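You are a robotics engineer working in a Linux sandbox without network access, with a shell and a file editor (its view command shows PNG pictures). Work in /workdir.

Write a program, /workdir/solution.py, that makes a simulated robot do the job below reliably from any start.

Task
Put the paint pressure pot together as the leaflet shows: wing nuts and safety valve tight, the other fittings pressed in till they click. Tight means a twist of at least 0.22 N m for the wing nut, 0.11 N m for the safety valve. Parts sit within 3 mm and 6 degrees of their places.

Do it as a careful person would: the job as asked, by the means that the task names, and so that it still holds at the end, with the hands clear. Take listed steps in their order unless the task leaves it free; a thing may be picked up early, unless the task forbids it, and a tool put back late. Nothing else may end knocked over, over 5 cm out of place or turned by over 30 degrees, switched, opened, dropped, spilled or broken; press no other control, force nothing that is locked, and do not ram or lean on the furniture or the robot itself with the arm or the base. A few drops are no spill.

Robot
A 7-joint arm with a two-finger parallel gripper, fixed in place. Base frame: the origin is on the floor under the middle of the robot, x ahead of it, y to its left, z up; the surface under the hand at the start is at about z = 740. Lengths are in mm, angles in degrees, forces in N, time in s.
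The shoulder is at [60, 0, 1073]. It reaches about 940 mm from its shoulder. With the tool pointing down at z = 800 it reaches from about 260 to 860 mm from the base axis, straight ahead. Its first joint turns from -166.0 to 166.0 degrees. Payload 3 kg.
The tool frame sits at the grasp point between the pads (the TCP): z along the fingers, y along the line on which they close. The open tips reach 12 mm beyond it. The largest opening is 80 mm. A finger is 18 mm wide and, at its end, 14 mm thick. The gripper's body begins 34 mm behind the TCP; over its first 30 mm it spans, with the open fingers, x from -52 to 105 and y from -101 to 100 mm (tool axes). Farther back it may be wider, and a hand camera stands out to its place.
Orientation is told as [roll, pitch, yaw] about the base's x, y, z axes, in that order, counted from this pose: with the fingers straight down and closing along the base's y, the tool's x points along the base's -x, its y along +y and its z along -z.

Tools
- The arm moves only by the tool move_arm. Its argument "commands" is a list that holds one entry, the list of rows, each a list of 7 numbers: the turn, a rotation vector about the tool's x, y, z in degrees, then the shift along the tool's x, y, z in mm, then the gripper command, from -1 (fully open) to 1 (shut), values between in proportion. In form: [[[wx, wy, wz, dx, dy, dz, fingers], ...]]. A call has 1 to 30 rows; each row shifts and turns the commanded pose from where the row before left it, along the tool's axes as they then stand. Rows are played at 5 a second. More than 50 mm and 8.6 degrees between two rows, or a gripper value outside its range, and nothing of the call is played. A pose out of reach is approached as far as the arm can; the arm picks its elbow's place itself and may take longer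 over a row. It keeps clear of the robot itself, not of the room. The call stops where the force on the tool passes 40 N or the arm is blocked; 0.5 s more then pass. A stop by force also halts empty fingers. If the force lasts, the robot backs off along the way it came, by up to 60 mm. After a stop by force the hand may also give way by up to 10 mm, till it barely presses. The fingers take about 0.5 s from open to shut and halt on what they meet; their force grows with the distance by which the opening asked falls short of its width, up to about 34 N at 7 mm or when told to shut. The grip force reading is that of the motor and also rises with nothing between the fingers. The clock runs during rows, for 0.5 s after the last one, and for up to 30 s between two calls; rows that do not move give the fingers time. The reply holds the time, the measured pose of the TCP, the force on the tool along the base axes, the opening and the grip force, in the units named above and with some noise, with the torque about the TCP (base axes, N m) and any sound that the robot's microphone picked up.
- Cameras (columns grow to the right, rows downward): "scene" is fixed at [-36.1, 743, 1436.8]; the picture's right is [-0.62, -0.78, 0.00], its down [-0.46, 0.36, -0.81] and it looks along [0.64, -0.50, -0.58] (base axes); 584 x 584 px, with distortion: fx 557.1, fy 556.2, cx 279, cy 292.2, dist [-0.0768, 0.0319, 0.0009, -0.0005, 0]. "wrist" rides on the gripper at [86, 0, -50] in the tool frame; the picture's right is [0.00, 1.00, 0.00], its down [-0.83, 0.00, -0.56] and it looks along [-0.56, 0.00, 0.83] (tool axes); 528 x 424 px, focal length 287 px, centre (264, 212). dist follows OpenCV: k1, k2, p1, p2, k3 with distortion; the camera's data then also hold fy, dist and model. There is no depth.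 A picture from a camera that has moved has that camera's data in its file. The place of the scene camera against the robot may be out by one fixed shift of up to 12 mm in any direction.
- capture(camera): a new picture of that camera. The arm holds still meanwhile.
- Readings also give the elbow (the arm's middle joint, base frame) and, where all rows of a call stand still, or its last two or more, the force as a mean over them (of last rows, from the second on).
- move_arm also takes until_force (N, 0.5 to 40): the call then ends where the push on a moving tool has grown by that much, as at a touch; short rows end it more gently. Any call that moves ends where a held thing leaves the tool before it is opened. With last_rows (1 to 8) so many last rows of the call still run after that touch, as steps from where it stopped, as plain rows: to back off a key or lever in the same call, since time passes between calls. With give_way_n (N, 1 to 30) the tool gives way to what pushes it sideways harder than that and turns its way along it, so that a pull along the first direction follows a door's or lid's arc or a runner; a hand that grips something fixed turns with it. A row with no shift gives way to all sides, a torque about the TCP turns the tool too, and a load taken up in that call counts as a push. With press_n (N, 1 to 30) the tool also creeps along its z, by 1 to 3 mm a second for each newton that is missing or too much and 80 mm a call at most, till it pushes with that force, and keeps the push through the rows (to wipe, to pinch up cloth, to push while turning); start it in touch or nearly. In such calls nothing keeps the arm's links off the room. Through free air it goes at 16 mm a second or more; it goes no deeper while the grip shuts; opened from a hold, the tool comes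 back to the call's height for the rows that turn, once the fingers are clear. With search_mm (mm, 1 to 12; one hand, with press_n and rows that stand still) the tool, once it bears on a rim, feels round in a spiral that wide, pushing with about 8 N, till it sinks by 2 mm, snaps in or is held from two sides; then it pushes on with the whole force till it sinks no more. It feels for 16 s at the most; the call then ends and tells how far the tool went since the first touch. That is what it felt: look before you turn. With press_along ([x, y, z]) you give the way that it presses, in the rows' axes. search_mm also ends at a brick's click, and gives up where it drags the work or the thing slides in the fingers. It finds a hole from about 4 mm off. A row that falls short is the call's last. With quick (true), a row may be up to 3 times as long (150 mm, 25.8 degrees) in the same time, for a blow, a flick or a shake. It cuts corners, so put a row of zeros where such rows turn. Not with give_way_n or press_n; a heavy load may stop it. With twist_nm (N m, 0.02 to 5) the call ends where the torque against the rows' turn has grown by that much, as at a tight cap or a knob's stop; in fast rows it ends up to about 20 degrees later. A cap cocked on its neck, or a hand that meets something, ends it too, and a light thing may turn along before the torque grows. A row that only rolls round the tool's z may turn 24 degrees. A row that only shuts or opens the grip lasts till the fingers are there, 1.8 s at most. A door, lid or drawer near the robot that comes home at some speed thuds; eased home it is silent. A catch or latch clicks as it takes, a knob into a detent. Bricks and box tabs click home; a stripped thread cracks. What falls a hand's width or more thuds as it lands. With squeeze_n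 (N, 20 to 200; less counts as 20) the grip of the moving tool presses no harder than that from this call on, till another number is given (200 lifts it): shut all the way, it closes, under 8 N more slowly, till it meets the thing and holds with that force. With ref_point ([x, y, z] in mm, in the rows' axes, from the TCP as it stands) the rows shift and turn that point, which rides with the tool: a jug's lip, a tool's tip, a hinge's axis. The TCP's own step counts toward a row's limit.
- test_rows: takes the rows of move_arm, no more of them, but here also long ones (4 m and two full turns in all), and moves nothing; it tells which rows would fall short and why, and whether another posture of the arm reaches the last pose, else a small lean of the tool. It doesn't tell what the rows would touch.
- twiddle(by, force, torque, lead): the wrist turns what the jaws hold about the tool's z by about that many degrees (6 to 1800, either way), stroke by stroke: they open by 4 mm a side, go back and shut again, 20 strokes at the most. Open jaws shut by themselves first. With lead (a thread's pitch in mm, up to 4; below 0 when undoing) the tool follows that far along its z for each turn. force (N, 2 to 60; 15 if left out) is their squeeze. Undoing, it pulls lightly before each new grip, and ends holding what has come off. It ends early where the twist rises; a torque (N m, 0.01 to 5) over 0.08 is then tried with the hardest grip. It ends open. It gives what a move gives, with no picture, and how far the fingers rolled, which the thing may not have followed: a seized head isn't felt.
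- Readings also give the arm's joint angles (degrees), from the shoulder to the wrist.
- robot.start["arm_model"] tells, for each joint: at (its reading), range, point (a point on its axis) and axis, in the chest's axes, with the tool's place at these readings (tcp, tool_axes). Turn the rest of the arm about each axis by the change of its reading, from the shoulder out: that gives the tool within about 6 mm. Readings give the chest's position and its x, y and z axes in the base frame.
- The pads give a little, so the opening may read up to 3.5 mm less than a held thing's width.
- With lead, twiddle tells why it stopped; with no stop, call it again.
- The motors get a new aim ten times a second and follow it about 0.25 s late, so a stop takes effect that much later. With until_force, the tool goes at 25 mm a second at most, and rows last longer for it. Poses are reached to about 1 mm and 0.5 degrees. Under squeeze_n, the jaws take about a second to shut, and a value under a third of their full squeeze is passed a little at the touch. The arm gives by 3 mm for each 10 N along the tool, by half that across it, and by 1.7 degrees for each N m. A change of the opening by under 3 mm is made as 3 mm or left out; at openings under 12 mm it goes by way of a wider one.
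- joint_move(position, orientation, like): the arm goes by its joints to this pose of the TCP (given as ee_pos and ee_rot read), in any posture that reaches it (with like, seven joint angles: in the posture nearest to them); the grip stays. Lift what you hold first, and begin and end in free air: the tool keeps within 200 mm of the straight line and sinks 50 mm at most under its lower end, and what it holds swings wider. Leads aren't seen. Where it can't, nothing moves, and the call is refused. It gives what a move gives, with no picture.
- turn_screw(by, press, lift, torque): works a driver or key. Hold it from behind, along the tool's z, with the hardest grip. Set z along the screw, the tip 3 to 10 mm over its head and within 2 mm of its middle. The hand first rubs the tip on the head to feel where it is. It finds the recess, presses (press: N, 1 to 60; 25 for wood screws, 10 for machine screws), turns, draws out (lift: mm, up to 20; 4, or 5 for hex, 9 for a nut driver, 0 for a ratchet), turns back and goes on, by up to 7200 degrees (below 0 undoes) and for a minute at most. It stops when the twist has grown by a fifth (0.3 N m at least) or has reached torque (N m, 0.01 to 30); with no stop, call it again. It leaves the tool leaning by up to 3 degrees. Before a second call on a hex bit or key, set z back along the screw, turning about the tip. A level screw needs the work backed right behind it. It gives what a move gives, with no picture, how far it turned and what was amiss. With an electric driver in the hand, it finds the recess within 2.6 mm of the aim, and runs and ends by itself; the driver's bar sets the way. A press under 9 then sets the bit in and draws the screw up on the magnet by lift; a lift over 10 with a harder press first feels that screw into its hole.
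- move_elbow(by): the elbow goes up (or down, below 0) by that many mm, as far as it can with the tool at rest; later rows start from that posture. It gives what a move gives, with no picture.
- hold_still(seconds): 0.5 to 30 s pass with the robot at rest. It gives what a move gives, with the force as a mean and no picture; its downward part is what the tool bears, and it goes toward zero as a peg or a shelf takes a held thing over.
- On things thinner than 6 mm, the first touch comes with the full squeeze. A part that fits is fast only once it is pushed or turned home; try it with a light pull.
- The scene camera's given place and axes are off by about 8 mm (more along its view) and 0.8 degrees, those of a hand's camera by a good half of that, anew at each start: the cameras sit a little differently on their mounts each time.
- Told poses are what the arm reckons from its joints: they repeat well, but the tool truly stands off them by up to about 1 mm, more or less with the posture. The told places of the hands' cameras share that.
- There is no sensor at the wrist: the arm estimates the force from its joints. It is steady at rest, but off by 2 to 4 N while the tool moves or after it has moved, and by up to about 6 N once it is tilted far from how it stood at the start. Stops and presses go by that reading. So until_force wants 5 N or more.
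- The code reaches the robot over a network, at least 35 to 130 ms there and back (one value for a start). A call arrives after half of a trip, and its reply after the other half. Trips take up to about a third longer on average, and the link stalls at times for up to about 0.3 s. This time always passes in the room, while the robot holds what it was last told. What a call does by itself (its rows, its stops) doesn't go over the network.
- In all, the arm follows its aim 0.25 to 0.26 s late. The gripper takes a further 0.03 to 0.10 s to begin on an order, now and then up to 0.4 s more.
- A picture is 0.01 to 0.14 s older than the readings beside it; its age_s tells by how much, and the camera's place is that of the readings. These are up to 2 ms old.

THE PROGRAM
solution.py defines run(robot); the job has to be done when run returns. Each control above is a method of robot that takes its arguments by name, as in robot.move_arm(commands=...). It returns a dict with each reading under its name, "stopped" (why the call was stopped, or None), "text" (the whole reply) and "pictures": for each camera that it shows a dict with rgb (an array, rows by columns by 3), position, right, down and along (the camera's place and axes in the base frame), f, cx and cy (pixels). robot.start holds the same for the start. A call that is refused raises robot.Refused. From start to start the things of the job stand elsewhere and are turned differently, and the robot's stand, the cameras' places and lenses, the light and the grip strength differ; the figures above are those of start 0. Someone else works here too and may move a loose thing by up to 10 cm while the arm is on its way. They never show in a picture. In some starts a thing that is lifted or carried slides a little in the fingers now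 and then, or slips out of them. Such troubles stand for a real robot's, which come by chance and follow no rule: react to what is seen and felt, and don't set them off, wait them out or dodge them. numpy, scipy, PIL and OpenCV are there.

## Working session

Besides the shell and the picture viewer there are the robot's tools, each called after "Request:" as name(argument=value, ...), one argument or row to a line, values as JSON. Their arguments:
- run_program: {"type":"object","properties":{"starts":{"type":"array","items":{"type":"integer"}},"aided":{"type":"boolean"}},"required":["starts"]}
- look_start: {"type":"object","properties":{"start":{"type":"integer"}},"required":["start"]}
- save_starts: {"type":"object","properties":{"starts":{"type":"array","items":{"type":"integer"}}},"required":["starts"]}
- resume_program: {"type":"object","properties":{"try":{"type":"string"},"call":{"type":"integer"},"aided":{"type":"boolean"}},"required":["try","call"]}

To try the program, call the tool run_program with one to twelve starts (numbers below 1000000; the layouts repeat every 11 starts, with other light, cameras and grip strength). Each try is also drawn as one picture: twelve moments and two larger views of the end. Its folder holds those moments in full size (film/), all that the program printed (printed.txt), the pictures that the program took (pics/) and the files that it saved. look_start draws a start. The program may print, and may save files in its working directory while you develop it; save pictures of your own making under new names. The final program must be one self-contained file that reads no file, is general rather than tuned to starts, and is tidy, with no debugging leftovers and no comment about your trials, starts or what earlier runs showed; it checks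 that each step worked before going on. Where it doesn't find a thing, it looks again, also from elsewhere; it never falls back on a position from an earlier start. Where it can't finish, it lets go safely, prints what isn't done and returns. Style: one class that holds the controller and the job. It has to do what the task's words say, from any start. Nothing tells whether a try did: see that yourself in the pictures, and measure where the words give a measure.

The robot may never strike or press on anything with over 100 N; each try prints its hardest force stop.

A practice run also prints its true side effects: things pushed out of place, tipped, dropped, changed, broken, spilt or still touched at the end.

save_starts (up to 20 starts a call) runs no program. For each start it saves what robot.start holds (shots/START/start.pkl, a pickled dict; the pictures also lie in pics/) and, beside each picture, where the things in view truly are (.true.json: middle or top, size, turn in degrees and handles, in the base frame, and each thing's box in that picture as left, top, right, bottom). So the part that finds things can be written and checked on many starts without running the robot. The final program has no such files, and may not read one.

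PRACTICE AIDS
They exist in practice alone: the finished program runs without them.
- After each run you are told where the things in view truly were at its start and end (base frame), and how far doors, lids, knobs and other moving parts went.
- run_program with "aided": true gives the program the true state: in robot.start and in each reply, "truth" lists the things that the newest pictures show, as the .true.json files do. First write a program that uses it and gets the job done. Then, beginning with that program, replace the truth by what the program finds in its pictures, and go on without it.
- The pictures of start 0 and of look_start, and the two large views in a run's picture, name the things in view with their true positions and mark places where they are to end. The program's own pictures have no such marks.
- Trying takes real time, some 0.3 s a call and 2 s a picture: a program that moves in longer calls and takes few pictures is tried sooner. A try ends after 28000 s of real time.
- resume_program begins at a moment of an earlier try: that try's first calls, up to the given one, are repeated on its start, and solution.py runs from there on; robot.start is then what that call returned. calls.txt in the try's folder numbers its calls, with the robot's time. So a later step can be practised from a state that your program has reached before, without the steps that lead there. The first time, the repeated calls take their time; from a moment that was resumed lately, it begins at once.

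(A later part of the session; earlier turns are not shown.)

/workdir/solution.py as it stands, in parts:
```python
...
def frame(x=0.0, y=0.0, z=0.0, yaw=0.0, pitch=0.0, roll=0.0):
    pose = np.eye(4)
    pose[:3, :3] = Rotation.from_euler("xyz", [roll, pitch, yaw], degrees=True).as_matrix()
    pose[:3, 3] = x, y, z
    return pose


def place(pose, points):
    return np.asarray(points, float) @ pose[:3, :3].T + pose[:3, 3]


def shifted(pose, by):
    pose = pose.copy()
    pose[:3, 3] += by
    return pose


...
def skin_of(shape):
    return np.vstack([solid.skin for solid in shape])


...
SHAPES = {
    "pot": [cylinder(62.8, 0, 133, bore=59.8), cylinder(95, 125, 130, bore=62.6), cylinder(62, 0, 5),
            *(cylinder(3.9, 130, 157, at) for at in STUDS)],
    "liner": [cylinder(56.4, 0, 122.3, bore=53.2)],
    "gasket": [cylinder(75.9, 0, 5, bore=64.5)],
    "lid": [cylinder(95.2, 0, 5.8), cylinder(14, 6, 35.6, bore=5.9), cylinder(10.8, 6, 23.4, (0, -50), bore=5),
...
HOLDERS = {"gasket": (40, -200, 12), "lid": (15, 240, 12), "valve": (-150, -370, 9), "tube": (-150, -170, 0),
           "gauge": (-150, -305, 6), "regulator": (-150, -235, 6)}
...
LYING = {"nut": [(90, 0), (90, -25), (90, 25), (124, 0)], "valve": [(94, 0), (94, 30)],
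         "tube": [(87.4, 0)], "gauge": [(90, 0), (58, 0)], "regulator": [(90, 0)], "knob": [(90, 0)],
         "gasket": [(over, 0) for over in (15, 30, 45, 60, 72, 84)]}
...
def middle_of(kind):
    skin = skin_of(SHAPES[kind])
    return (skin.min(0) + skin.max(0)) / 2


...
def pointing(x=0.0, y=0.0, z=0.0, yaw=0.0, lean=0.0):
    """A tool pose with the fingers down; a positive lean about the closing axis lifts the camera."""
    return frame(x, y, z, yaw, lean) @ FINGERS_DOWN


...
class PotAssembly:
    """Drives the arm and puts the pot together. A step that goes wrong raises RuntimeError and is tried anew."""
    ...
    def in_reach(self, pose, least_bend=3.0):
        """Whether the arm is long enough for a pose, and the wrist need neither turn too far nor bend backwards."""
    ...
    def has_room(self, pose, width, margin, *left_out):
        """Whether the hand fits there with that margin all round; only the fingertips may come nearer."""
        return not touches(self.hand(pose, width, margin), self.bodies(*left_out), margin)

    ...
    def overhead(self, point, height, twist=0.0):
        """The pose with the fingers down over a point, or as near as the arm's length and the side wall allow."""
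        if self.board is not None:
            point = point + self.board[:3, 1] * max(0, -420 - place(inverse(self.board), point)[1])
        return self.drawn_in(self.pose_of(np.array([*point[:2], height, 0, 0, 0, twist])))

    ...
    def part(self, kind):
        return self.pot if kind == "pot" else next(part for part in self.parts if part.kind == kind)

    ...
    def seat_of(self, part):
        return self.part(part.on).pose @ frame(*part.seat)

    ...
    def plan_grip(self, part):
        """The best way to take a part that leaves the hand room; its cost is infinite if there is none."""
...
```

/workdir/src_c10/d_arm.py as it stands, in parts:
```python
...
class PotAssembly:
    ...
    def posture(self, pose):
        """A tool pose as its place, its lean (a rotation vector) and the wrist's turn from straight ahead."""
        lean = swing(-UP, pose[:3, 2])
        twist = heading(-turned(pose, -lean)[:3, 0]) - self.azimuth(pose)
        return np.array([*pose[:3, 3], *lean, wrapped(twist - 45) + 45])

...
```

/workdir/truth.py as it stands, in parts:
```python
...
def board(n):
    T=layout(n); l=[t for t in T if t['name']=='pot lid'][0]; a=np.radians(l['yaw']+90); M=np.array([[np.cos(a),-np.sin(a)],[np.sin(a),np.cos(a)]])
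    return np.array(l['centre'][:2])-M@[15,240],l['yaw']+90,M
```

Request:
run_program(
  starts=[174,175,176,177,178,179,180,181,182,183,184],
  aided=false,
)

```text
start 174: the program ran to its end; ended at 1279 s after 715 calls; force stops 1, the hardest at 40 N; side effects: none; picture: runs/052_start174/film.png
truly, at the start (base frame, mm): pot liner middle [686.0, -330.0, 809.0], turned -133.0 degrees; lid gasket middle [696.0, -55.0, 766.0], turned -90.0 degrees; pot lid middle [671.0, 385.0, 782.0], turned -90.0 degrees; wing nut middle [532.0, 417.0, 760.0], turned -100.0 degrees; wing nut middle [546.0, 540.0, 760.0], turned -171.0 degrees; wing nut middle [471.0, 552.0, 760.0], turned -3.0 degrees; wing nut middle [456.0, 293.0, 760.0], turned 86.0 degrees; pickup tube middle [506.0, -25.0, 837.0], turned -90.0 degrees; air regulator middle [506.0, -90.0, 789.0], turned -90.0 degrees; regulator knob middle [533.0, 277.0, 763.0], turned -84.0 degrees; pressure gauge middle [428.0, -38.0, 761.0], turned -65.0 degrees; safety valve middle [506.0, -225.0, 785.0], turned -90.0 degrees; pressure pot middle [656.0, 145.0, 831.0], turned -90.0 degrees; paint pot board middle [621.0, 145.0, 776.0], turned -90.0 degrees
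truly, at the end (base frame, mm): pot lid middle [657.0, 145.0, 905.0], turned -92.0 degrees; wing nut middle [714.0, 85.0, 904.0], turned 45.0 degrees; wing nut middle [717.0, 202.0, 904.0], turned 10.0 degrees; wing nut middle [597.0, 88.0, 904.0], turned -153.0 degrees; wing nut middle [599.0, 205.0, 904.0], turned 28.0 degrees; pickup tube middle [659.0, 191.0, 856.0], turned -72.0 degrees; air regulator middle [657.0, 145.0, 940.0], turned -41.0 degrees; regulator knob middle [657.0, 145.0, 971.0], turned -3.0 degrees; pressure gauge middle [656.0, 95.0, 918.0], turned -27.0 degrees; safety valve middle [607.0, 147.0, 919.0], turned -43.0 degrees; pressure pot middle [657.0, 145.0, 831.0], turned -91.0 degrees; paint pot board middle [621.0, 145.0, 776.0], turned -90.0 degrees
Trouble: the nut slipped out of the fingers
Trouble: the regulator slipped out of the fingers
The pot is put together.

start 175: the program ran to its end; ended at 1209 s after 636 calls; force stops 0; side effects: none; picture: runs/052_start175/film.png
truly, at the start (base frame, mm): pot liner middle [816.0, -305.0, 813.0], turned -109.0 degrees; lid gasket middle [846.0, -105.0, 766.0], turned -90.0 degrees; pot lid middle [821.0, 335.0, 782.0], turned -90.0 degrees; wing nut middle [664.0, 398.0, 760.0], turned 174.0 degrees; wing nut middle [704.0, 458.0, 760.0], turned -3.0 degrees; wing nut middle [634.0, 507.0, 760.0], turned 128.0 degrees; wing nut middle [652.0, 207.0, 760.0], turned 170.0 degrees; pickup tube middle [656.0, -75.0, 837.0], turned -90.0 degrees; air regulator middle [656.0, -140.0, 789.0], turned -90.0 degrees; regulator knob middle [631.0, 61.0, 763.0], turned -24.0 degrees; pressure gauge middle [654.0, -331.0, 773.0], turned -60.0 degrees; safety valve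 middle [656.0, -275.0, 785.0], turned -90.0 degrees
truly, at the end (base frame, mm): pot lid middle [806.0, 95.0, 905.0], turned -91.0 degrees; wing nut middle [865.0, 153.0, 904.0], turned 171.0 degrees; wing nut middle [748.0, 154.0, 904.0], turned -162.0 degrees; wing nut middle [864.0, 36.0, 904.0], turned 6.0 degrees; wing nut middle [747.0, 37.0, 904.0], turned -162.0 degrees; pickup tube middle [807.0, 141.0, 856.0], turned -80.0 degrees; air regulator middle [806.0, 95.0, 940.0], turned -101.0 degrees; regulator knob middle [806.0, 95.0, 971.0], turned -19.0 degrees; pressure gauge middle [806.0, 45.0, 918.0], turned -31.0 degrees; safety valve middle [756.0, 96.0, 919.0], turned 43.0 degrees; pressure pot middle [806.0, 95.0, 831.0], turned -90.0 degrees; paint pot board middle [771.0, 95.0, 776.0], turned -90.0 degrees; leaflet middle [1123.0, 255.0, 873.0], turned -93.0 degrees
The pot is put together.

start 176: the program ran to its end; ended at 1146 s after 552 calls; force stops 1, the hardest at 40 N; side effects: none; picture: runs/052_start176/film.png
truly, at the start (base frame, mm): pot liner middle [776.0, -227.0, 813.0], turned 46.0 degrees; lid gasket middle [746.0, -55.0, 766.0], turned -90.0 degrees; pot lid middle [721.0, 385.0, 782.0], turned -90.0 degrees; wing nut middle [496.0, 532.0, 760.0], turned -108.0 degrees; wing nut middle [507.0, 453.0, 760.0], turned -92.0 degrees; wing nut middle [572.0, 449.0, 760.0], turned 73.0 degrees; wing nut middle [483.0, 608.0, 748.0], turned 17.0 degrees; pickup tube middle [556.0, -25.0, 837.0], turned -90.0 degrees; air regulator middle [556.0, -90.0, 789.0], turned -90.0 degrees; regulator knob middle [635.0, -45.0, 763.0], turned 84.0 degrees; pressure gauge middle [493.0, -212.0, 773.0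], turned -177.0 degrees; safety valve middle [556.0, -225.0, 785.0], turned -90.0 degrees; pressure pot middle [706.0, 145.0, 831.0], turned -90.0 degrees; paint pot board middle [671.0, 145.0, 776.0], turned -90.0 degrees
truly, at the end (base frame, mm): pot lid middle [706.0, 145.0, 905.0], turned -91.0 degrees; wing nut middle [764.0, 85.0, 904.0], turned 18.0 degrees; wing nut middle [648.0, 204.0, 904.0], turned 12.0 degrees; wing nut middle [647.0, 87.0, 904.0], turned 5.0 degrees; wing nut middle [766.0, 203.0, 904.0], turned 26.0 degrees; pickup tube middle [707.0, 191.0, 856.0], turned -71.0 degrees; air regulator middle [706.0, 145.0, 940.0], turned -91.0 degrees; regulator knob middle [706.0, 145.0, 971.0], turned -27.0 degrees; pressure gauge middle [705.0, 95.0, 918.0], turned -137.0 degrees; safety valve middle [656.0, 146.0, 919.0], turned -42.0 degrees; pressure pot middle [706.0, 145.0, 831.0], turned -91.0 degrees; paint pot board middle [671.0, 145.0, 776.0], turned -90.0 degrees
Trouble: the lid slipped out of the fingers
The pot is put together.

start 177: the program ran to its end; ended at 1258 s after 694 calls; force stops 0; side effects: none; picture: runs/052_start177/film.png
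truly, at the start (base frame, mm): pot liner middle [704.0, -323.0, 813.0], turned -51.0 degrees; lid gasket middle [746.0, -105.0, 766.0], turned -90.0 degrees; pot lid middle [721.0, 335.0, 782.0], turned -90.0 degrees; wing nut middle [637.0, 459.0, 760.0], turned 15.0 degrees; wing nut middle [587.0, 400.0, 760.0], turned 95.0 degrees; wing nut middle [576.0, 355.0, 760.0], turned 10.0 degrees; wing nut middle [545.0, 167.0, 760.0], turned -14.0 degrees; pickup tube middle [556.0, -75.0, 837.0], turned -90.0 degrees; air regulator middle [556.0, -140.0, 789.0], turned -90.0 degrees; regulator knob middle [477.0, 59.0, 758.0], turned -180.0 degrees; pressure gauge middle [497.0, -148.0, 773.0], turned 61.0 degrees; safety valve middle [556.0, -275.0, 785.0], turned -90.0 degrees; pressure pot middle [706.0, 95.0, 831.0], turned -90.0 degrees
truly, at the end (base frame, mm): pot lid middle [706.0, 95.0, 905.0], turned -91.0 degrees; wing nut middle [764.0, 35.0, 904.0], turned 26.0 degrees; wing nut middle [648.0, 154.0, 904.0], turned -168.0 degrees; wing nut middle [646.0, 37.0, 904.0], turned 17.0 degrees; wing nut middle [765.0, 153.0, 904.0], turned 27.0 degrees; pickup tube middle [707.0, 141.0, 856.0], turned -31.0 degrees; air regulator middle [706.0, 95.0, 940.0], turned -101.0 degrees; regulator knob middle [706.0, 95.0, 971.0], turned -114.0 degrees; pressure gauge middle [705.0, 45.0, 918.0], turned 79.0 degrees; safety valve middle [656.0, 96.0, 919.0], turned -42.0 degrees; pressure pot middle [706.0, 95.0, 831.0], turned -91.0 degrees; paint pot board middle [671.0, 95.0, 776.0], turned -90.0 degrees
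Trouble: the nut slipped out of the fingers
The pot is put together.

start 178: the program ran to its end; ended at 1347 s after 608 calls; force stops 0; side effects: none; picture: runs/052_start178/film.png
truly, at the start (base frame, mm): pot liner middle [778.0, -345.0, 813.0], turned -49.0 degrees; lid gasket middle [796.0, -155.0, 766.0], turned -90.0 degrees; pot lid middle [771.0, 285.0, 782.0], turned -90.0 degrees; wing nut middle [547.0, 423.0, 760.0], turned -126.0 degrees; wing nut middle [558.0, 339.0, 760.0], turned 68.0 degrees; wing nut middle [633.0, 383.0, 760.0], turned 101.0 degrees; wing nut middle [536.0, 503.0, 750.0], turned 115.0 degrees; pickup tube middle [606.0, -125.0, 837.0], turned -90.0 degrees; air regulator middle [606.0, -190.0, 789.0], turned -90.0 degrees; regulator knob middle [543.0, 151.0, 763.0], turned 174.0 degrees; pressure gauge middle [573.0, -64.0, 773.0], turned -153.0 degrees; safety valve middle [606.0, -325.0, 785.0], turned -90.0 degrees; pressure pot middle [756.0, 45.0, 831.0], turned -90.0 degrees; paint pot board middle [721.0, 45.0, 776.0], turned -90.0 degrees
truly, at the end (base frame, mm): pot lid middle [756.0, 44.0, 905.0], turned -92.0 degrees; wing nut middle [813.0, -16.0, 904.0], turned 19.0 degrees; wing nut middle [696.0, -13.0, 904.0], turned 8.0 degrees; wing nut middle [699.0, 105.0, 904.0], turned 5.0 degrees; wing nut middle [816.0, 102.0, 904.0], turned 21.0 degrees; pickup tube middle [606.0, -125.0, 837.0], turned -90.0 degrees; air regulator middle [606.0, -190.0, 789.0], turned -90.0 degrees; regulator knob middle [543.0, 151.0, 763.0], turned 174.0 degrees; pressure gauge middle [573.0, -64.0, 773.0], turned -153.0 degrees; safety valve middle [688.0, -81.0, 763.0], turned 66.0 degrees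; pressure pot middle [756.0, 44.0, 831.0], turned -91.0 degrees; paint pot board middle [721.0, 45.0, 776.0], turned -90.0 degrees
Trouble: the nut slipped out of the fingers
Trouble: the nut slipped out of the fingers
Trouble: the valve slipped out of the fingers
Trouble: the hand can't get at the valve
Trouble: the hand can't get at the valve
Trouble: the hand can't get at the valve
Trouble: the hand can't get at the valve
Trouble: the hand can't get at the valve
Trouble: the hand can't get at the valve
Not done: valve, tube, gauge, regulator, knob.

start 179: the program ran to its end; ended at 1193 s after 562 calls; force stops 0; side effects: none; picture: runs/052_start179/film.png
truly, at the start (base frame, mm): pot liner middle [783.0, -254.0, 813.0], turned 149.0 degrees; lid gasket middle [746.0, -55.0, 766.0], turned -90.0 degrees; pot lid middle [721.0, 385.0, 782.0], turned -90.0 degrees; wing nut middle [538.0, 501.0, 760.0], turned -105.0 degrees; wing nut middle [595.0, 537.0, 760.0], turned 95.0 degrees; wing nut middle [575.0, 414.0, 760.0], turned 118.0 degrees; wing nut middle [500.0, 251.0, 760.0], turned 16.0 degrees; pickup tube middle [556.0, -25.0, 837.0], turned -90.0 degrees; air regulator middle [556.0, -90.0, 789.0], turned -90.0 degrees; regulator knob middle [565.0, 357.0, 763.0], turned -62.0 degrees; pressure gauge middle [483.0, -171.0, 761.0], turned -109.0 degrees; safety valve middle [556.0, -225.0, 785.0], turned -90.0 degrees; pressure pot middle [706.0, 145.0, 831.0], turned -90.0 degrees; paint pot board middle [671.0, 145.0, 776.0], turned -90.0 degrees
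truly, at the end (base frame, mm): pot lid middle [706.0, 145.0, 905.0], turned -90.0 degrees; wing nut middle [765.0, 203.0, 904.0], turned 22.0 degrees; wing nut middle [764.0, 86.0, 904.0], turned 23.0 degrees; wing nut middle [647.0, 87.0, 904.0], turned 22.0 degrees; wing nut middle [648.0, 204.0, 904.0], turned 16.0 degrees; pickup tube middle [707.0, 191.0, 856.0], turned -30.0 degrees; air regulator middle [706.0, 145.0, 940.0], turned -90.0 degrees; regulator knob middle [706.0, 145.0, 971.0], turned -86.0 degrees; pressure gauge middle [706.0, 95.0, 918.0], turned -69.0 degrees; safety valve middle [656.0, 145.0, 919.0], turned -40.0 degrees; pressure pot middle [706.0, 145.0, 831.0], turned -90.0 degrees; paint pot board middle [671.0, 145.0, 776.0], turned -90.0 degrees; leaflet middle [1032.0, 339.0, 873.0], turned -91.0 degrees
Trouble: the nut slipped out of the fingers
The pot is put together.

start 180: the program ran to its end; ended at 1274 s after 562 calls; force stops 0; side effects: none; picture: runs/052_start180/film.png
truly, at the start (base frame, mm): pot liner middle [849.0, -303.0, 813.0], turned 78.0 degrees; lid gasket middle [796.0, -55.0, 766.0], turned -90.0 degrees; pot lid middle [771.0, 385.0, 782.0], turned -90.0 degrees; wing nut middle [645.0, 534.0, 760.0], turned -61.0 degrees; wing nut middle [555.0, 485.0, 760.0], turned -165.0 degrees; wing nut middle [628.0, 438.0, 760.0], turned 35.0 degrees; wing nut middle [568.0, 76.0, 760.0], turned -83.0 degrees; pickup tube middle [606.0, -25.0, 837.0], turned -90.0 degrees; air regulator middle [606.0, -90.0, 789.0], turned -90.0 degrees; regulator knob middle [546.0, 345.0, 763.0], turned 51.0 degrees; pressure gauge middle [696.0, -264.0, 773.0], turned 149.0 degrees; safety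 valve middle [606.0, -225.0, 785.0], turned -90.0 degrees
truly, at the end (base frame, mm): pot lid middle [756.0, 146.0, 905.0], turned -90.0 degrees; wing nut middle [815.0, 86.0, 904.0], turned -153.0 degrees; wing nut middle [697.0, 87.0, 904.0], turned 180.0 degrees; wing nut middle [697.0, 204.0, 904.0], turned 16.0 degrees; wing nut middle [815.0, 204.0, 904.0], turned 30.0 degrees; pickup tube middle [757.0, 192.0, 856.0], turned -30.0 degrees; air regulator middle [756.0, 146.0, 940.0], turned -90.0 degrees; regulator knob middle [756.0, 146.0, 971.0], turned 14.0 degrees; pressure gauge middle [756.0, 96.0, 918.0], turned -171.0 degrees; safety valve middle [706.0, 146.0, 919.0], turned -40.0 degrees; pressure pot middle [756.0, 145.0, 831.0], turned -90.0 degrees; paint pot board middle [721.0, 145.0, 776.0], turned -90.0 degrees
Trouble: the nut slipped out of the fingers
Trouble: the nut slipped out of the fingers
The pot is put together.

start 181: the program ran to its end; ended at 1205 s after 567 calls; force stops 1, the hardest at 40 N; side effects: none; picture: runs/052_start181/film.png
truly, at the start (base frame, mm): pot liner middle [795.0, 401.0, 813.0], turned -52.0 degrees; lid gasket middle [602.0, 453.0, 766.0], turned -45.0 degrees; pot lid middle [273.0, 747.0, 782.0], turned -45.0 degrees; wing nut middle [100.0, 796.0, 760.0], turned -105.0 degrees; wing nut middle [69.0, 714.0, 760.0], turned 62.0 degrees; wing nut middle [113.0, 622.0, 760.0], turned -43.0 degrees; wing nut middle [272.0, 445.0, 760.0], turned -6.0 degrees; pickup tube middle [446.0, 340.0, 837.0], turned -45.0 degrees; air regulator middle [492.0, 294.0, 789.0], turned -45.0 degrees; regulator knob middle [467.0, 238.0, 763.0], turned 122.0 degrees; pressure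 gauge middle [692.0, 176.0, 761.0], turned -128.0 degrees; safety valve middle [588.0, 199.0, 785.0], turned -45.0 degrees; pressure pot middle [432.0, 566.0, 831.0], turned -45.0 degrees; paint pot board middle [407.0, 542.0, 776.0], turned -45.0 degrees
truly, at the end (base frame, mm): pot lid middle [432.0, 567.0, 905.0], turned -46.0 degrees; wing nut middle [433.0, 649.0, 904.0], turned 75.0 degrees; wing nut middle [349.0, 567.0, 904.0], turned 73.0 degrees; wing nut middle [432.0, 483.0, 904.0], turned -112.0 degrees; wing nut middle [515.0, 566.0, 904.0], turned -110.0 degrees; pickup tube middle [400.0, 600.0, 856.0], turned 5.0 degrees; air regulator middle [432.0, 567.0, 940.0], turned -56.0 degrees; regulator knob middle [432.0, 567.0, 971.0], turned 166.0 degrees; pressure gauge middle [467.0, 531.0, 918.0], turned -93.0 degrees; safety valve middle [397.0, 532.0, 919.0], turned 4.0 degrees; pressure pot middle [432.0, 566.0, 831.0], turned -46.0 degrees; paint pot board middle [407.0, 542.0, 776.0], turned -45.0 degrees; leaflet middle [562.0, 906.0, 873.0], turned -45.0 degrees
Trouble: the nut slipped out of the fingers
The pot is put together.

start 182: the program ran to its end; ended at 1202 s after 659 calls; force stops 0; side effects: none; picture: runs/052_start182/film.png
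truly, at the start (base frame, mm): pot liner middle [782.0, -279.0, 813.0], turned -11.0 degrees; lid gasket middle [746.0, -105.0, 766.0], turned -90.0 degrees; pot lid middle [721.0, 335.0, 782.0], turned -90.0 degrees; wing nut middle [600.0, 478.0, 760.0], turned 160.0 degrees; wing nut middle [528.0, 516.0, 760.0], turned -10.0 degrees; wing nut middle [536.0, 345.0, 763.0], turned 0.0 degrees; wing nut middle [492.0, 249.0, 760.0], turned 179.0 degrees; pickup tube middle [556.0, -75.0, 837.0], turned -90.0 degrees; air regulator middle [556.0, -140.0, 789.0], turned -90.0 degrees; regulator knob middle [503.0, 175.0, 763.0], turned -88.0 degrees; pressure gauge middle [538.0, 16.0, 773.0], turned 91.0 degrees; safety valve middle [556.0, -275.0, 785.0], turned -90.0 degrees; pressure pot middle [706.0, 95.0, 831.0], turned -90.0 degrees
truly, at the end (base frame, mm): pot lid middle [706.0, 95.0, 905.0], turned -92.0 degrees; wing nut middle [646.0, 38.0, 904.0], turned -169.0 degrees; wing nut middle [763.0, 36.0, 904.0], turned 19.0 degrees; wing nut middle [648.0, 155.0, 904.0], turned 19.0 degrees; wing nut middle [765.0, 153.0, 904.0], turned 16.0 degrees; pickup tube middle [707.0, 141.0, 856.0], turned -48.0 degrees; air regulator middle [706.0, 95.0, 940.0], turned -102.0 degrees; regulator knob middle [706.0, 95.0, 971.0], turned -99.0 degrees; pressure gauge middle [704.0, 45.0, 918.0], turned 89.0 degrees; safety valve middle [656.0, 97.0, 919.0], turned -41.0 degrees; pressure pot middle [706.0, 95.0, 831.0], turned -91.0 degrees; paint pot board middle [671.0, 95.0, 776.0], turned -90.0 degrees; leaflet middle [1006.0, 317.0, 873.0], turned -95.0 degrees
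The pot is put together.

start 183: the program ran to its end; ended at 1323 s after 602 calls; force stops 0; side effects: none; picture: runs/052_start183/film.png
truly, at the start (base frame, mm): pot liner middle [760.0, -343.0, 813.0], turned 28.0 degrees; lid gasket middle [696.0, -105.0, 766.0], turned -90.0 degrees; pot lid middle [671.0, 335.0, 782.0], turned -90.0 degrees; wing nut middle [464.0, 465.0, 760.0], turned -76.0 degrees; wing nut middle [578.0, 503.0, 760.0], turned -94.0 degrees; wing nut middle [539.0, 481.0, 760.0], turned 99.0 degrees; wing nut middle [432.0, 54.0, 749.0], turned 103.0 degrees; pickup tube middle [506.0, -75.0, 837.0], turned -90.0 degrees; air regulator middle [506.0, -140.0, 789.0], turned -90.0 degrees; regulator knob middle [522.0, 243.0, 763.0], turned -98.0 degrees; pressure gauge middle [572.0, -79.0, 773.0], turned -167.0 degrees; safety valve middle [506.0, -275.0, 785.0], turned -90.0 degrees; pressure pot middle [656.0, 95.0, 831.0], turned -90.0 degrees; paint pot board middle [621.0, 95.0, 776.0], turned -90.0 degrees
truly, at the end (base frame, mm): pot lid middle [657.0, 94.0, 905.0], turned -92.0 degrees; wing nut middle [599.0, 155.0, 904.0], turned 3.0 degrees; wing nut middle [596.0, 37.0, 904.0], turned 16.0 degrees; wing nut middle [714.0, 34.0, 904.0], turned 26.0 degrees; wing nut middle [717.0, 151.0, 904.0], turned 20.0 degrees; pickup tube middle [658.0, 140.0, 856.0], turned -47.0 degrees; air regulator middle [657.0, 94.0, 940.0], turned -92.0 degrees; regulator knob middle [657.0, 94.0, 971.0], turned -129.0 degrees; pressure gauge middle [655.0, 44.0, 918.0], turned -149.0 degrees; safety valve middle [607.0, 96.0, 919.0], turned -43.0 degrees; pressure pot middle [656.0, 94.0, 831.0], turned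 -92.0 degrees; paint pot board middle [621.0, 95.0, 776.0], turned -90.0 degrees
Trouble: the nut slipped out of the fingers
The pot is put together.

start 184: the program ran to its end; ended at 1219 s after 590 calls; force stops 1, the hardest at 40 N; side effects: none; picture: runs/052_start184/film.png
truly, at the start (base frame, mm): pot liner middle [728.0, 199.0, 810.0], turned 2.0 degrees; lid gasket middle [531.0, 383.0, 766.0], turned -45.0 degrees; pot lid middle [202.0, 676.0, 782.0], turned -45.0 degrees; wing nut middle [90.0, 778.0, 760.0], turned 18.0 degrees; wing nut middle [-20.0, 613.0, 760.0], turned -31.0 degrees; wing nut middle [1.0, 710.0, 760.0], turned -39.0 degrees; wing nut middle [319.0, 324.0, 760.0], turned 171.0 degrees; pickup tube middle [375.0, 269.0, 837.0], turned -45.0 degrees; air regulator middle [421.0, 223.0, 789.0], turned -45.0 degrees; regulator knob middle [94.0, 479.0, 763.0], turned 165.0 degrees; pressure gauge middle [330.0, 208.0, 761.0], turned -38.0 degrees; safety valve middle [517.0, 128.0, 785.0], turned -45.0 degrees; pressure pot middle [361.0, 496.0, 831.0], turned -45.0 degrees; paint pot board middle [337.0, 471.0, 776.0], turned -45.0 degrees
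truly, at the end (base frame, mm): pot lid middle [362.0, 497.0, 905.0], turned -45.0 degrees; wing nut middle [279.0, 497.0, 904.0], turned 75.0 degrees; wing nut middle [361.0, 413.0, 904.0], turned 62.0 degrees; wing nut middle [445.0, 495.0, 904.0], turned -112.0 degrees; wing nut middle [363.0, 579.0, 904.0], turned 71.0 degrees; pickup tube middle [330.0, 529.0, 856.0], turned -25.0 degrees; air regulator middle [362.0, 497.0, 940.0], turned -45.0 degrees; regulator knob middle [362.0, 497.0, 971.0], turned 173.0 degrees; pressure gauge middle [397.0, 461.0, 918.0], turned -3.0 degrees; safety valve middle [326.0, 461.0, 919.0], turned 4.0 degrees; pressure pot middle [362.0, 496.0, 831.0], turned -46.0 degrees; paint pot board middle [337.0, 471.0, 776.0], turned -45.0 degrees; leaflet middle [473.0, 856.0, 873.0], turned -41.0 degrees
Trouble: the fingers missed the nut
The pot is put together.
```

View /workdir/runs/052_start178/film.png

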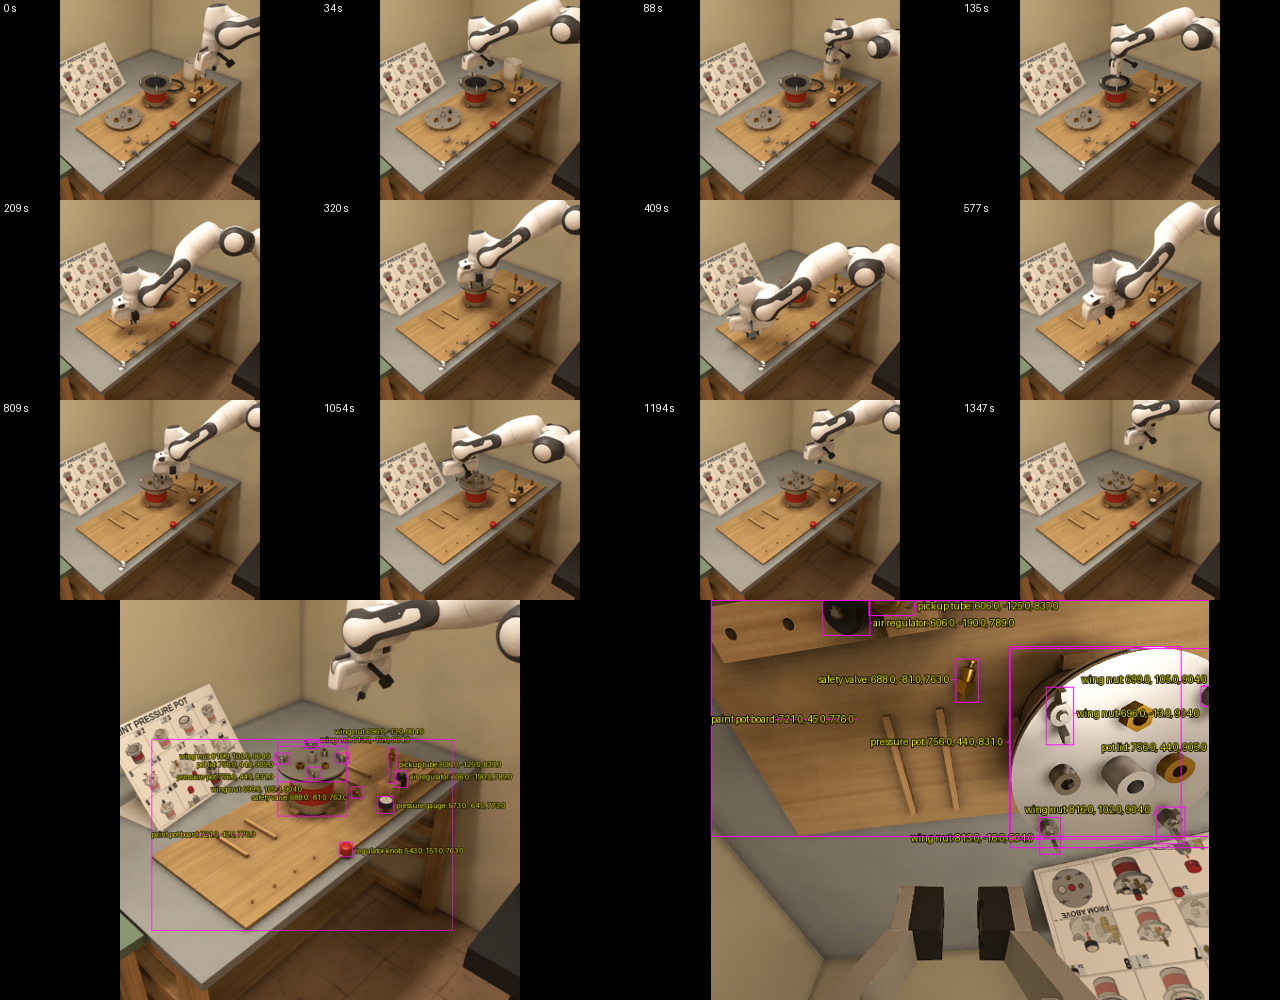

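View /workdir/runs/052_start184/film.png

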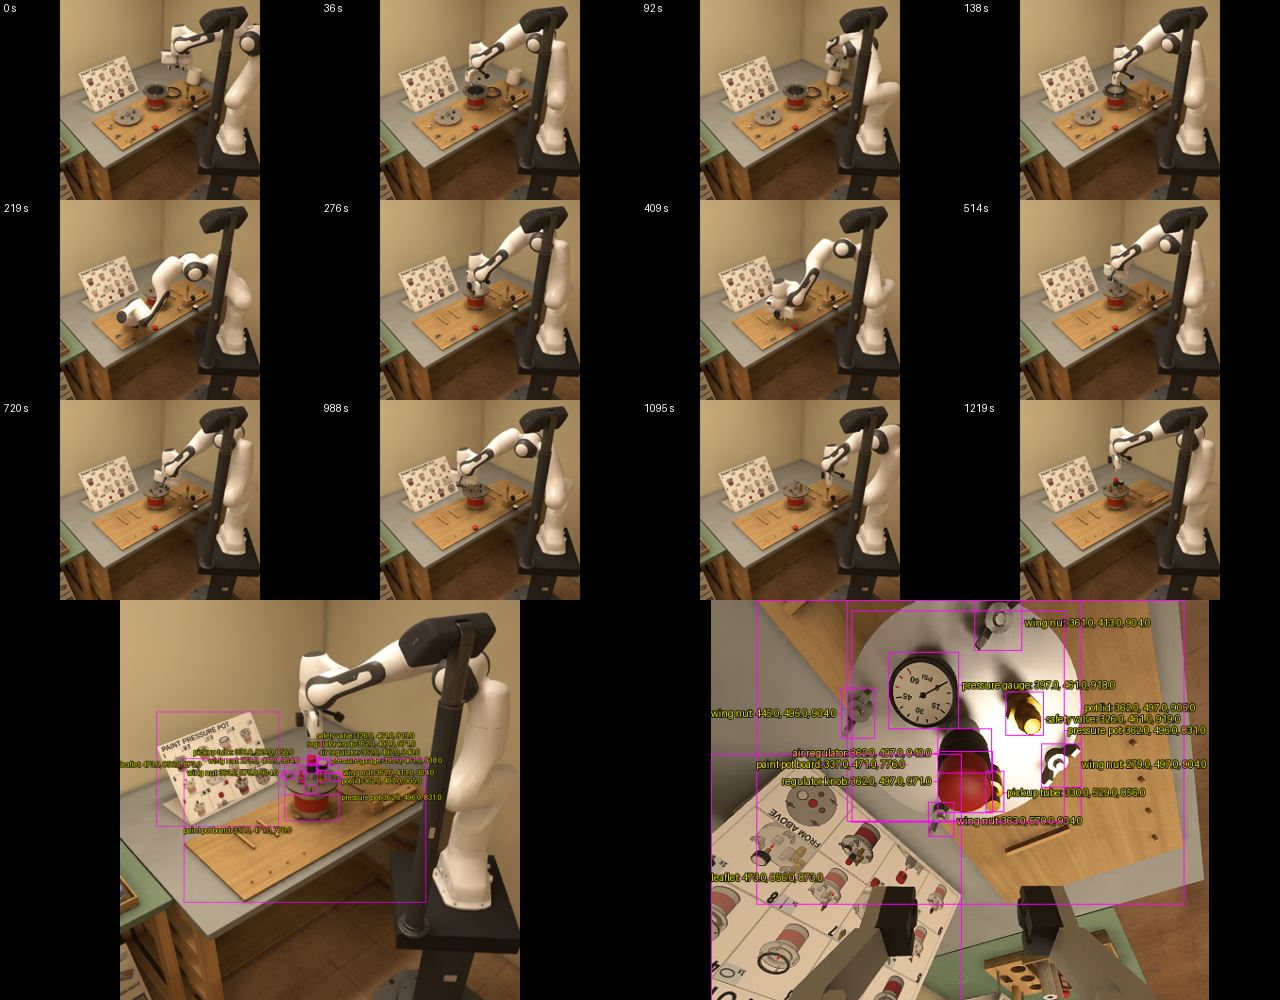

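```bash
cd /workdir && ls runs/052_start178 runs/052_start178/pics | tail -60; tail -n 130 runs/052_start178/calls.txt | cut -c1-200; cat t42.py t43.py t46.py
```

```text
614_wrist.json
614_wrist.png
615_wrist.json
615_wrist.png
618_wrist.json
618_wrist.png
619_wrist.json
619_wrist.png
621_wrist.json
621_wrist.png
622_wrist.json
622_wrist.png
623_wrist.json
623_wrist.png
625_wrist.json
625_wrist.png
626_wrist.json
626_wrist.png
627_wrist.json
627_wrist.png
629_wrist.json
629_wrist.png
630_wrist.json
630_wrist.png
631_wrist.json
631_wrist.png
634_wrist.json
634_wrist.png
635_wrist.json
635_wrist.png
636_wrist.json
636_wrist.png
639_wrist.json
639_wrist.png
640_wrist.json
640_wrist.png
641_wrist.json
641_wrist.png
644_wrist.json
644_wrist.png
646_wrist.json
646_wrist.png
648_wrist.json
648_wrist.png
649_wrist.json
649_wrist.png
650_wrist.json
650_wrist.png
652_wrist.json
652_wrist.png
653_wrist.json
653_wrist.png
654_wrist.json
654_wrist.png
657_wrist.json
657_wrist.png
658_wrist.json
658_wrist.png
659_wrist.json
659_wrist.png
479 969.5 s move_arm
480 972.4 s move_arm
481 975.5 s move_arm
482 978.6 s move_arm
483 982.1 s move_arm
484 985.0 s move_arm
485 988.5 s move_arm
486 991.4 s move_arm
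487 994.9 s move_arm
488 997.8 s move_arm
489 1001.2 s move_arm
490 1004.3 s move_arm
491 1007.7 s move_arm
492 1010.7 s move_arm
493 1014.1 s move_arm
494 1017.0 s move_arm
495 1020.5 s move_arm
496 1023.6 s move_arm
497 1027.0 s move_arm
498 1030.0 s move_arm
499 1033.4 s move_arm
500 1036.3 s move_arm
501 1042.0 s move_arm
502 1045.3 s move_arm
503 1049.9 s move_arm
504 1050.9 s move_arm
505 1051.8 s move_arm
506 1053.2 s move_arm
507 1054.2 s move_arm
508 1055.5 s move_arm
509 1055.6 s capture
510 1055.7 s capture
511 1062.5 s move_arm
512 1062.5 s capture
513 1062.6 s capture
514 1063.8 s move_arm
515 1064.9 s move_arm
516 1067.1 s move_arm
517 1068.7 s move_arm
518 1070.3 s move_arm
519 1071.8 s move_arm
520 1071.9 s capture
521 1072.0 s capture
522 1075.3 s move_arm
523 1076.3 s move_arm
524 1078.6 s move_arm
525 1080.8 s move_arm
526 1080.8 s capture
527 1080.9 s capture
528 1081.0 s capture
529 1084.8 s move_arm
530 1084.8 s capture
531 1084.9 s capture
532 1085.0 s capture
533 1091.3 s move_arm
534 1091.3 s capture
535 1091.4 s capture
536 1125.3 s move_arm
537 1125.4 s capture
538 1125.5 s capture
539 1125.5 s capture
540 1135.7 s move_arm
541 1140.9 s move_arm
542 1141.0 s capture
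543 1141.0 s capture
544 1141.1 s capture
545 1143.6 s move_arm
546 1143.7 s capture
547 1143.7 s capture
548 1143.8 s capture
549 1146.4 s move_arm
550 1146.4 s capture
551 1146.5 s capture
552 1146.6 s capture
553 1149.2 s move_arm
554 1149.2 s capture
555 1149.3 s capture
556 1149.3 s capture
557 1183.9 s move_arm
558 1183.9 s capture
559 1184.0 s capture
560 1184.0 s capture
561 1194.4 s move_arm
562 1202.5 s move_arm
563 1202.6 s capture
564 1202.6 s capture
565 1202.7 s capture
566 1213.3 s move_arm
567 1216.2 s move_arm
568 1216.3 s capture
569 1216.3 s capture
570 1219.2 s move_arm
571 1219.2 s capture
572 1219.2 s capture
573 1219.3 s capture
574 1222.3 s move_arm
575 1222.4 s capture
576 1222.4 s capture
577 1222.5 s capture
578 1225.1 s move_arm
579 1225.1 s capture
580 1225.2 s capture
581 1225.3 s capture
582 1259.4 s move_arm
583 1259.5 s capture
584 1259.5 s capture
585 1259.6 s capture
586 1270.3 s move_arm
587 1279.5 s move_arm
588 1279.5 s capture
589 1279.6 s capture
590 1279.7 s capture
591 1289.2 s move_arm
592 1292.2 s move_arm
593 1292.2 s capture
594 1294.8 s move_arm
595 1294.8 s capture
596 1297.5 s move_arm
597 1297.5 s capture
598 1297.5 s capture
599 1297.6 s capture
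600 1300.0 s move_arm
601 1300.0 s capture
602 1300.1 s capture
603 1300.2 s capture
604 1335.5 s move_arm
605 1335.5 s capture
606 1335.6 s capture
607 1335.7 s capture
608 1346.5 s move_arm
# t42.py RUN first last [step] [cols] [scale]: montage of a run's own wrist pictures (one per burst)
import sys,glob,re,cv2,numpy as np
r,a,b=sys.argv[1],int(sys.argv[2]),int(sys.argv[3]); step=int(sys.argv[4]) if len(sys.argv)>4 else 1
cols=int(sys.argv[5]) if len(sys.argv)>5 else 6; sc=float(sys.argv[6]) if len(sys.argv)>6 else 0.55
C=[l.split() for l in open('runs/'+r+'/calls.txt') if 'capture' in l]
A=sorted(int(re.search(r'/(\d+)_',f.split('pics')[1])[1]) for f in glob.glob('runs/%s/pics/*.png'%r))[2:]
T={n:'c%s %s'%(c[0],c[1]) for n,c in zip(A,C)}
ns=sorted(int(re.search(r'(\d+)_wrist',f)[1]) for f in glob.glob('runs/%s/pics/*_wrist.png'%r))
ns=[n for n in ns if a<=n<=b and n+1 not in ns][::step]
ims=[]
for n in ns:
    im=cv2.resize(cv2.imread('runs/%s/pics/%03d_wrist.png'%(r,n)),None,fx=sc,fy=sc,interpolation=cv2.INTER_AREA)
    cv2.putText(im,'%d %ss'%(n,T.get(n)),(3,14),0,0.5,(0,255,255),1); ims.append(im)
while len(ims)%cols: ims.append(ims[0]*0)
cv2.imwrite('/tmp/m.png',np.vstack([np.hstack(ims[i:i+cols]) for i in range(0,len(ims),cols)])); print([(n,T.get(n)) for n in ns][:int(__import__('os').environ.get('N',0))])
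import cv2,numpy as np,sys
r='runs/%s/pics/'%sys.argv[1]; cols=int(sys.argv[2]); ns=[int(a) for a in sys.argv[3:]]
ims=[cv2.imread(r+'%03d_wrist.png'%n) for n in ns]
for im,n in zip(ims,ns): cv2.putText(im,str(n),(3,16),0,0.6,(0,255,255),1)
while len(ims)%cols: ims.append(ims[0]*0)
cv2.imwrite('/tmp/m.png',np.vstack([np.hstack(ims[i:i+cols]) for i in range(0,len(ims),cols)]))
# t46.py RUN a b : tool poses of a clean run's pictures
import sys,glob,re,json,numpy as np
r,a,b=sys.argv[1],int(sys.argv[2]),int(sys.argv[3])
ns=sorted(int(re.search(r'(\d+)_wrist',f)[1]) for f in glob.glob('runs/%s/pics/*_wrist.png'%r))
for n in [n for n in ns if a<=n<=b and n+1 not in ns]:
    d=json.load(open('runs/%s/pics/%03d_wrist.json'%(r,n))); al,dn=np.array(d['along']),np.array(d['down'])
    z=0.83*al-0.56*dn; x=-0.56*al-0.83*dn; p=np.array(d['position'])-86*x+50*z
    print(n,p.round(),'lean %.0f'%np.degrees(np.arcsin(x[2]/np.linalg.norm(x))),'yaw %.0f'%np.degrees(np.arctan2(-x[1],-x[0])),end=' | ')
```

```bash
cd /workdir && nproc && ls src && cat ed.py && cat mk.sh && cat > t60.py <<'EOF'
# offline: which grips exist for a part lying in the gap
import sys,time,importlib.util,numpy as np
from itertools import product
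spec=importlib.util.spec_from_file_location('S',sys.argv[1] if len(sys.argv)>1 and sys.argv[1].endswith('.py') else 'solution.py'); S=importlib.util.module_from_spec(spec); spec.loader.exec_module(S)
def world(pot=(756,44),yaw=0,upto='valve'):
    A=S.PotAssembly.__new__(S.PotAssembly)
    A.shoulder=np.array([60,0,1073.]); A.board=S.frame(*pot,752,yaw); A.failed_grips=[]; A.held=A.hold=None; A.opening=80; A.surveys=1
    A.pot=S.Record(kind='pot',pose=A.board.copy())
    A.parts=[S.Record(kind=k,pose=None,last_seen=None,hints=[],bare_spots=[],placed=False,done=False,turned=0.,**vars(h)) for k,h in S.LEAFLET]
    on=True
    for p in A.parts:
        if p.kind==upto: on=False
        if on: p.pose=A.seat_of(p); p.placed=True
        elif p.kind in S.HOLDERS: p.pose=A.board@S.frame(*S.HOLDERS[p.kind])
    A.tool=A.overhead(A.board[:3,3],1000)
    return A
def lie(kind,x,y,yaw,i=0):
    over,roll=S.LYING[kind][i]; t=S.frame(yaw=yaw+90,roll=over)@S.frame(yaw=roll)
    return S.shifted(t,(*(np.array([x,y])-S.place(t,S.middle_of(kind))[:2]),752-S.place(t,S.skin_of(S.SHAPES[kind]))[:,2].min()))
if __name__=='__main__':
    A=world(); A.part('gauge').pose=S.frame(573,-64,752); v=A.part('valve')
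    v.pose=lie('valve',688,-81,165)
    t=time.time(); g=A.plan_grip(v); print(g.cost,time.time()-t)
    # free hand poses near the valve
    n=0
    for dx,dy in product(range(-30,31,10),range(-30,31,10)):
        ok=[(yaw,lean,side) for yaw in range(0,360,5) for lean in (-12,-8,-4,0,6,12,24,40,50) for side in (0,)
            if A.in_reach(T:=S.pointing(688+dx,-81+dy,766+10*abs(np.sin(np.radians(lean))),yaw,lean)) and A.has_room(T,40,1.5,v)]
        print(dx,dy,len(ok),ok[:12])
EOF
timeout 560 python3 t60.py
```

```text
2
a_geo.py
b_parts.py
c_vision.py
d_arm.py
e_see.py
f_job.py
def sub(f, a, b):
    s=open(f).read(); assert s.count(a)==1,(f,a,s.count(a))
    open(f,'w').write(s.replace(a,b))
def between(f, a, b, new):
    s=open(f).read(); i=s.index(a); j=s.index(b,i) if b else len(s)
    open(f,'w').write(s[:i]+new+s[j:])
G='/workdir/src/a_geo.py'; V='/workdir/src/c_vision.py'; B='/workdir/src/b_parts.py'; D='/workdir/src/d_arm.py'; E='/workdir/src/e_see.py'; F='/workdir/src/f_job.py'
#!/bin/sh
cd /workdir; cat src/[a-f]_*.py > solution.py
if [ "$1" = dev ]; then python3 - <<'P'
t=open('/workdir/devtail.py').read().replace("exec(open('/workdir/devhooks.py').read())",open('/workdir/devhooks.py').read())
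open('/workdir/solution.py','a').write(t)
P
fi
python3 -m py_compile solution.py
inf 7.7460291385650635
-30 -30 0 []
-30 -20 1 [(340, 40, 0)]
-30 -10 0 []
-30 0 0 []
-30 10 0 []
-30 20 2 [(10, -4, 0), (190, 6, 0)]
-30 30 0 []
-20 -30 3 [(330, 40, 0), (335, 40, 0), (340, 40, 0)]
-20 -20 0 []
-20 -10 0 []
-20 0 0 []
-20 10 0 []
-20 20 0 []
-20 30 0 []
-10 -30 5 [(325, 40, 0), (330, 40, 0), (335, 40, 0), (340, 40, 0), (345, 40, 0)]
-10 -20 0 []
-10 -10 0 []
-10 0 0 []
-10 10 0 []
-10 20 0 []
-10 30 0 []
0 -30 4 [(320, 40, 0), (325, 40, 0), (330, 40, 0), (335, 40, 0)]
0 -20 1 [(320, 40, 0)]
0 -10 0 []
0 0 0 []
0 10 0 []
0 20 0 []
0 30 0 []
10 -30 3 [(315, 40, 0), (320, 40, 0), (325, 40, 0)]
10 -20 4 [(305, 50, 0), (310, 40, 0), (315, 40, 0), (320, 40, 0)]
10 -10 0 []
10 0 0 []
10 10 0 []
10 20 0 []
10 30 0 []
20 -30 6 [(300, 40, 0), (305, 24, 0), (305, 40, 0), (310, 24, 0), (310, 40, 0), (315, 40, 0)]
20 -20 5 [(300, 50, 0), (305, 40, 0), (310, 40, 0), (315, 40, 0), (320, 40, 0)]
20 -10 2 [(310, 40, 0), (315, 40, 0)]
20 0 0 []
20 10 0 []
20 20 0 []
20 30 0 []
30 -30 9 [(140, -12, 0), (295, 40, 0), (300, 40, 0), (305, 24, 0), (305, 40, 0), (310, 24, 0), (310, 40, 0), (315, 24, 0), (320, 12, 0)]
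30 -20 4 [(300, 40, 0), (305, 40, 0), (310, 24, 0), (310, 40, 0)]
30 -10 2 [(310, 40, 0), (315, 40, 0)]
30 0 0 []
30 10 0 []
30 20 0 []
30 30 0 []
```

```bash
cd /workdir && cat > t61.py <<'EOF'
from t60 import *
for gone in (['gauge'],['tube'],['regulator'],['tube','regulator'],['tube','gauge'],['tube','regulator','gauge']):
    A=world(); A.part('gauge').pose=S.frame(573,-64,752); v=A.part('valve')
    for k in gone: A.part(k).pose=None
    v.pose=lie('valve',688,-81,165)
    g=A.plan_grip(v); print(gone,g.cost,None if g.tool is None else (A.posture(g.tool).round(),g.then,g.width,g.margin),flush=True)
A=world(); A.part('gauge').pose=S.frame(573,-64,752); v=A.part('valve'); v.pose=lie('valve',688,-81,165)
for side in (-14,-10,-5,5,10,14):
  for dz in (0,5):
    ok=[(yaw,lean) for yaw in range(0,360,5) for lean in (-12,-8,-4,0,6,12,24,32,40,50)
        if A.in_reach(T:=S.pointing(688,-81,766+dz+10*abs(np.sin(np.radians(lean)))+33*abs(np.sin(np.radians(side))),yaw,lean)@S.frame(roll=side)) and A.has_room(T,36,1.5,v)]
    print(side,dz,ok)
EOF
timeout 560 python3 t61.py
```

```text
['gauge'] inf None
['tube'] inf None
['regulator'] inf None
['tube', 'regulator'] inf None
['tube', 'gauge'] inf None
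['tube', 'regulator', 'gauge'] inf None
-14 0 [(55, 0), (75, -8)]
-14 5 [(65, -8), (70, -8)]
-10 0 []
-10 5 []
-5 0 []
-5 5 []
5 0 []
5 5 []
10 0 []
10 5 [(300, 50)]
14 0 []
14 5 []
```

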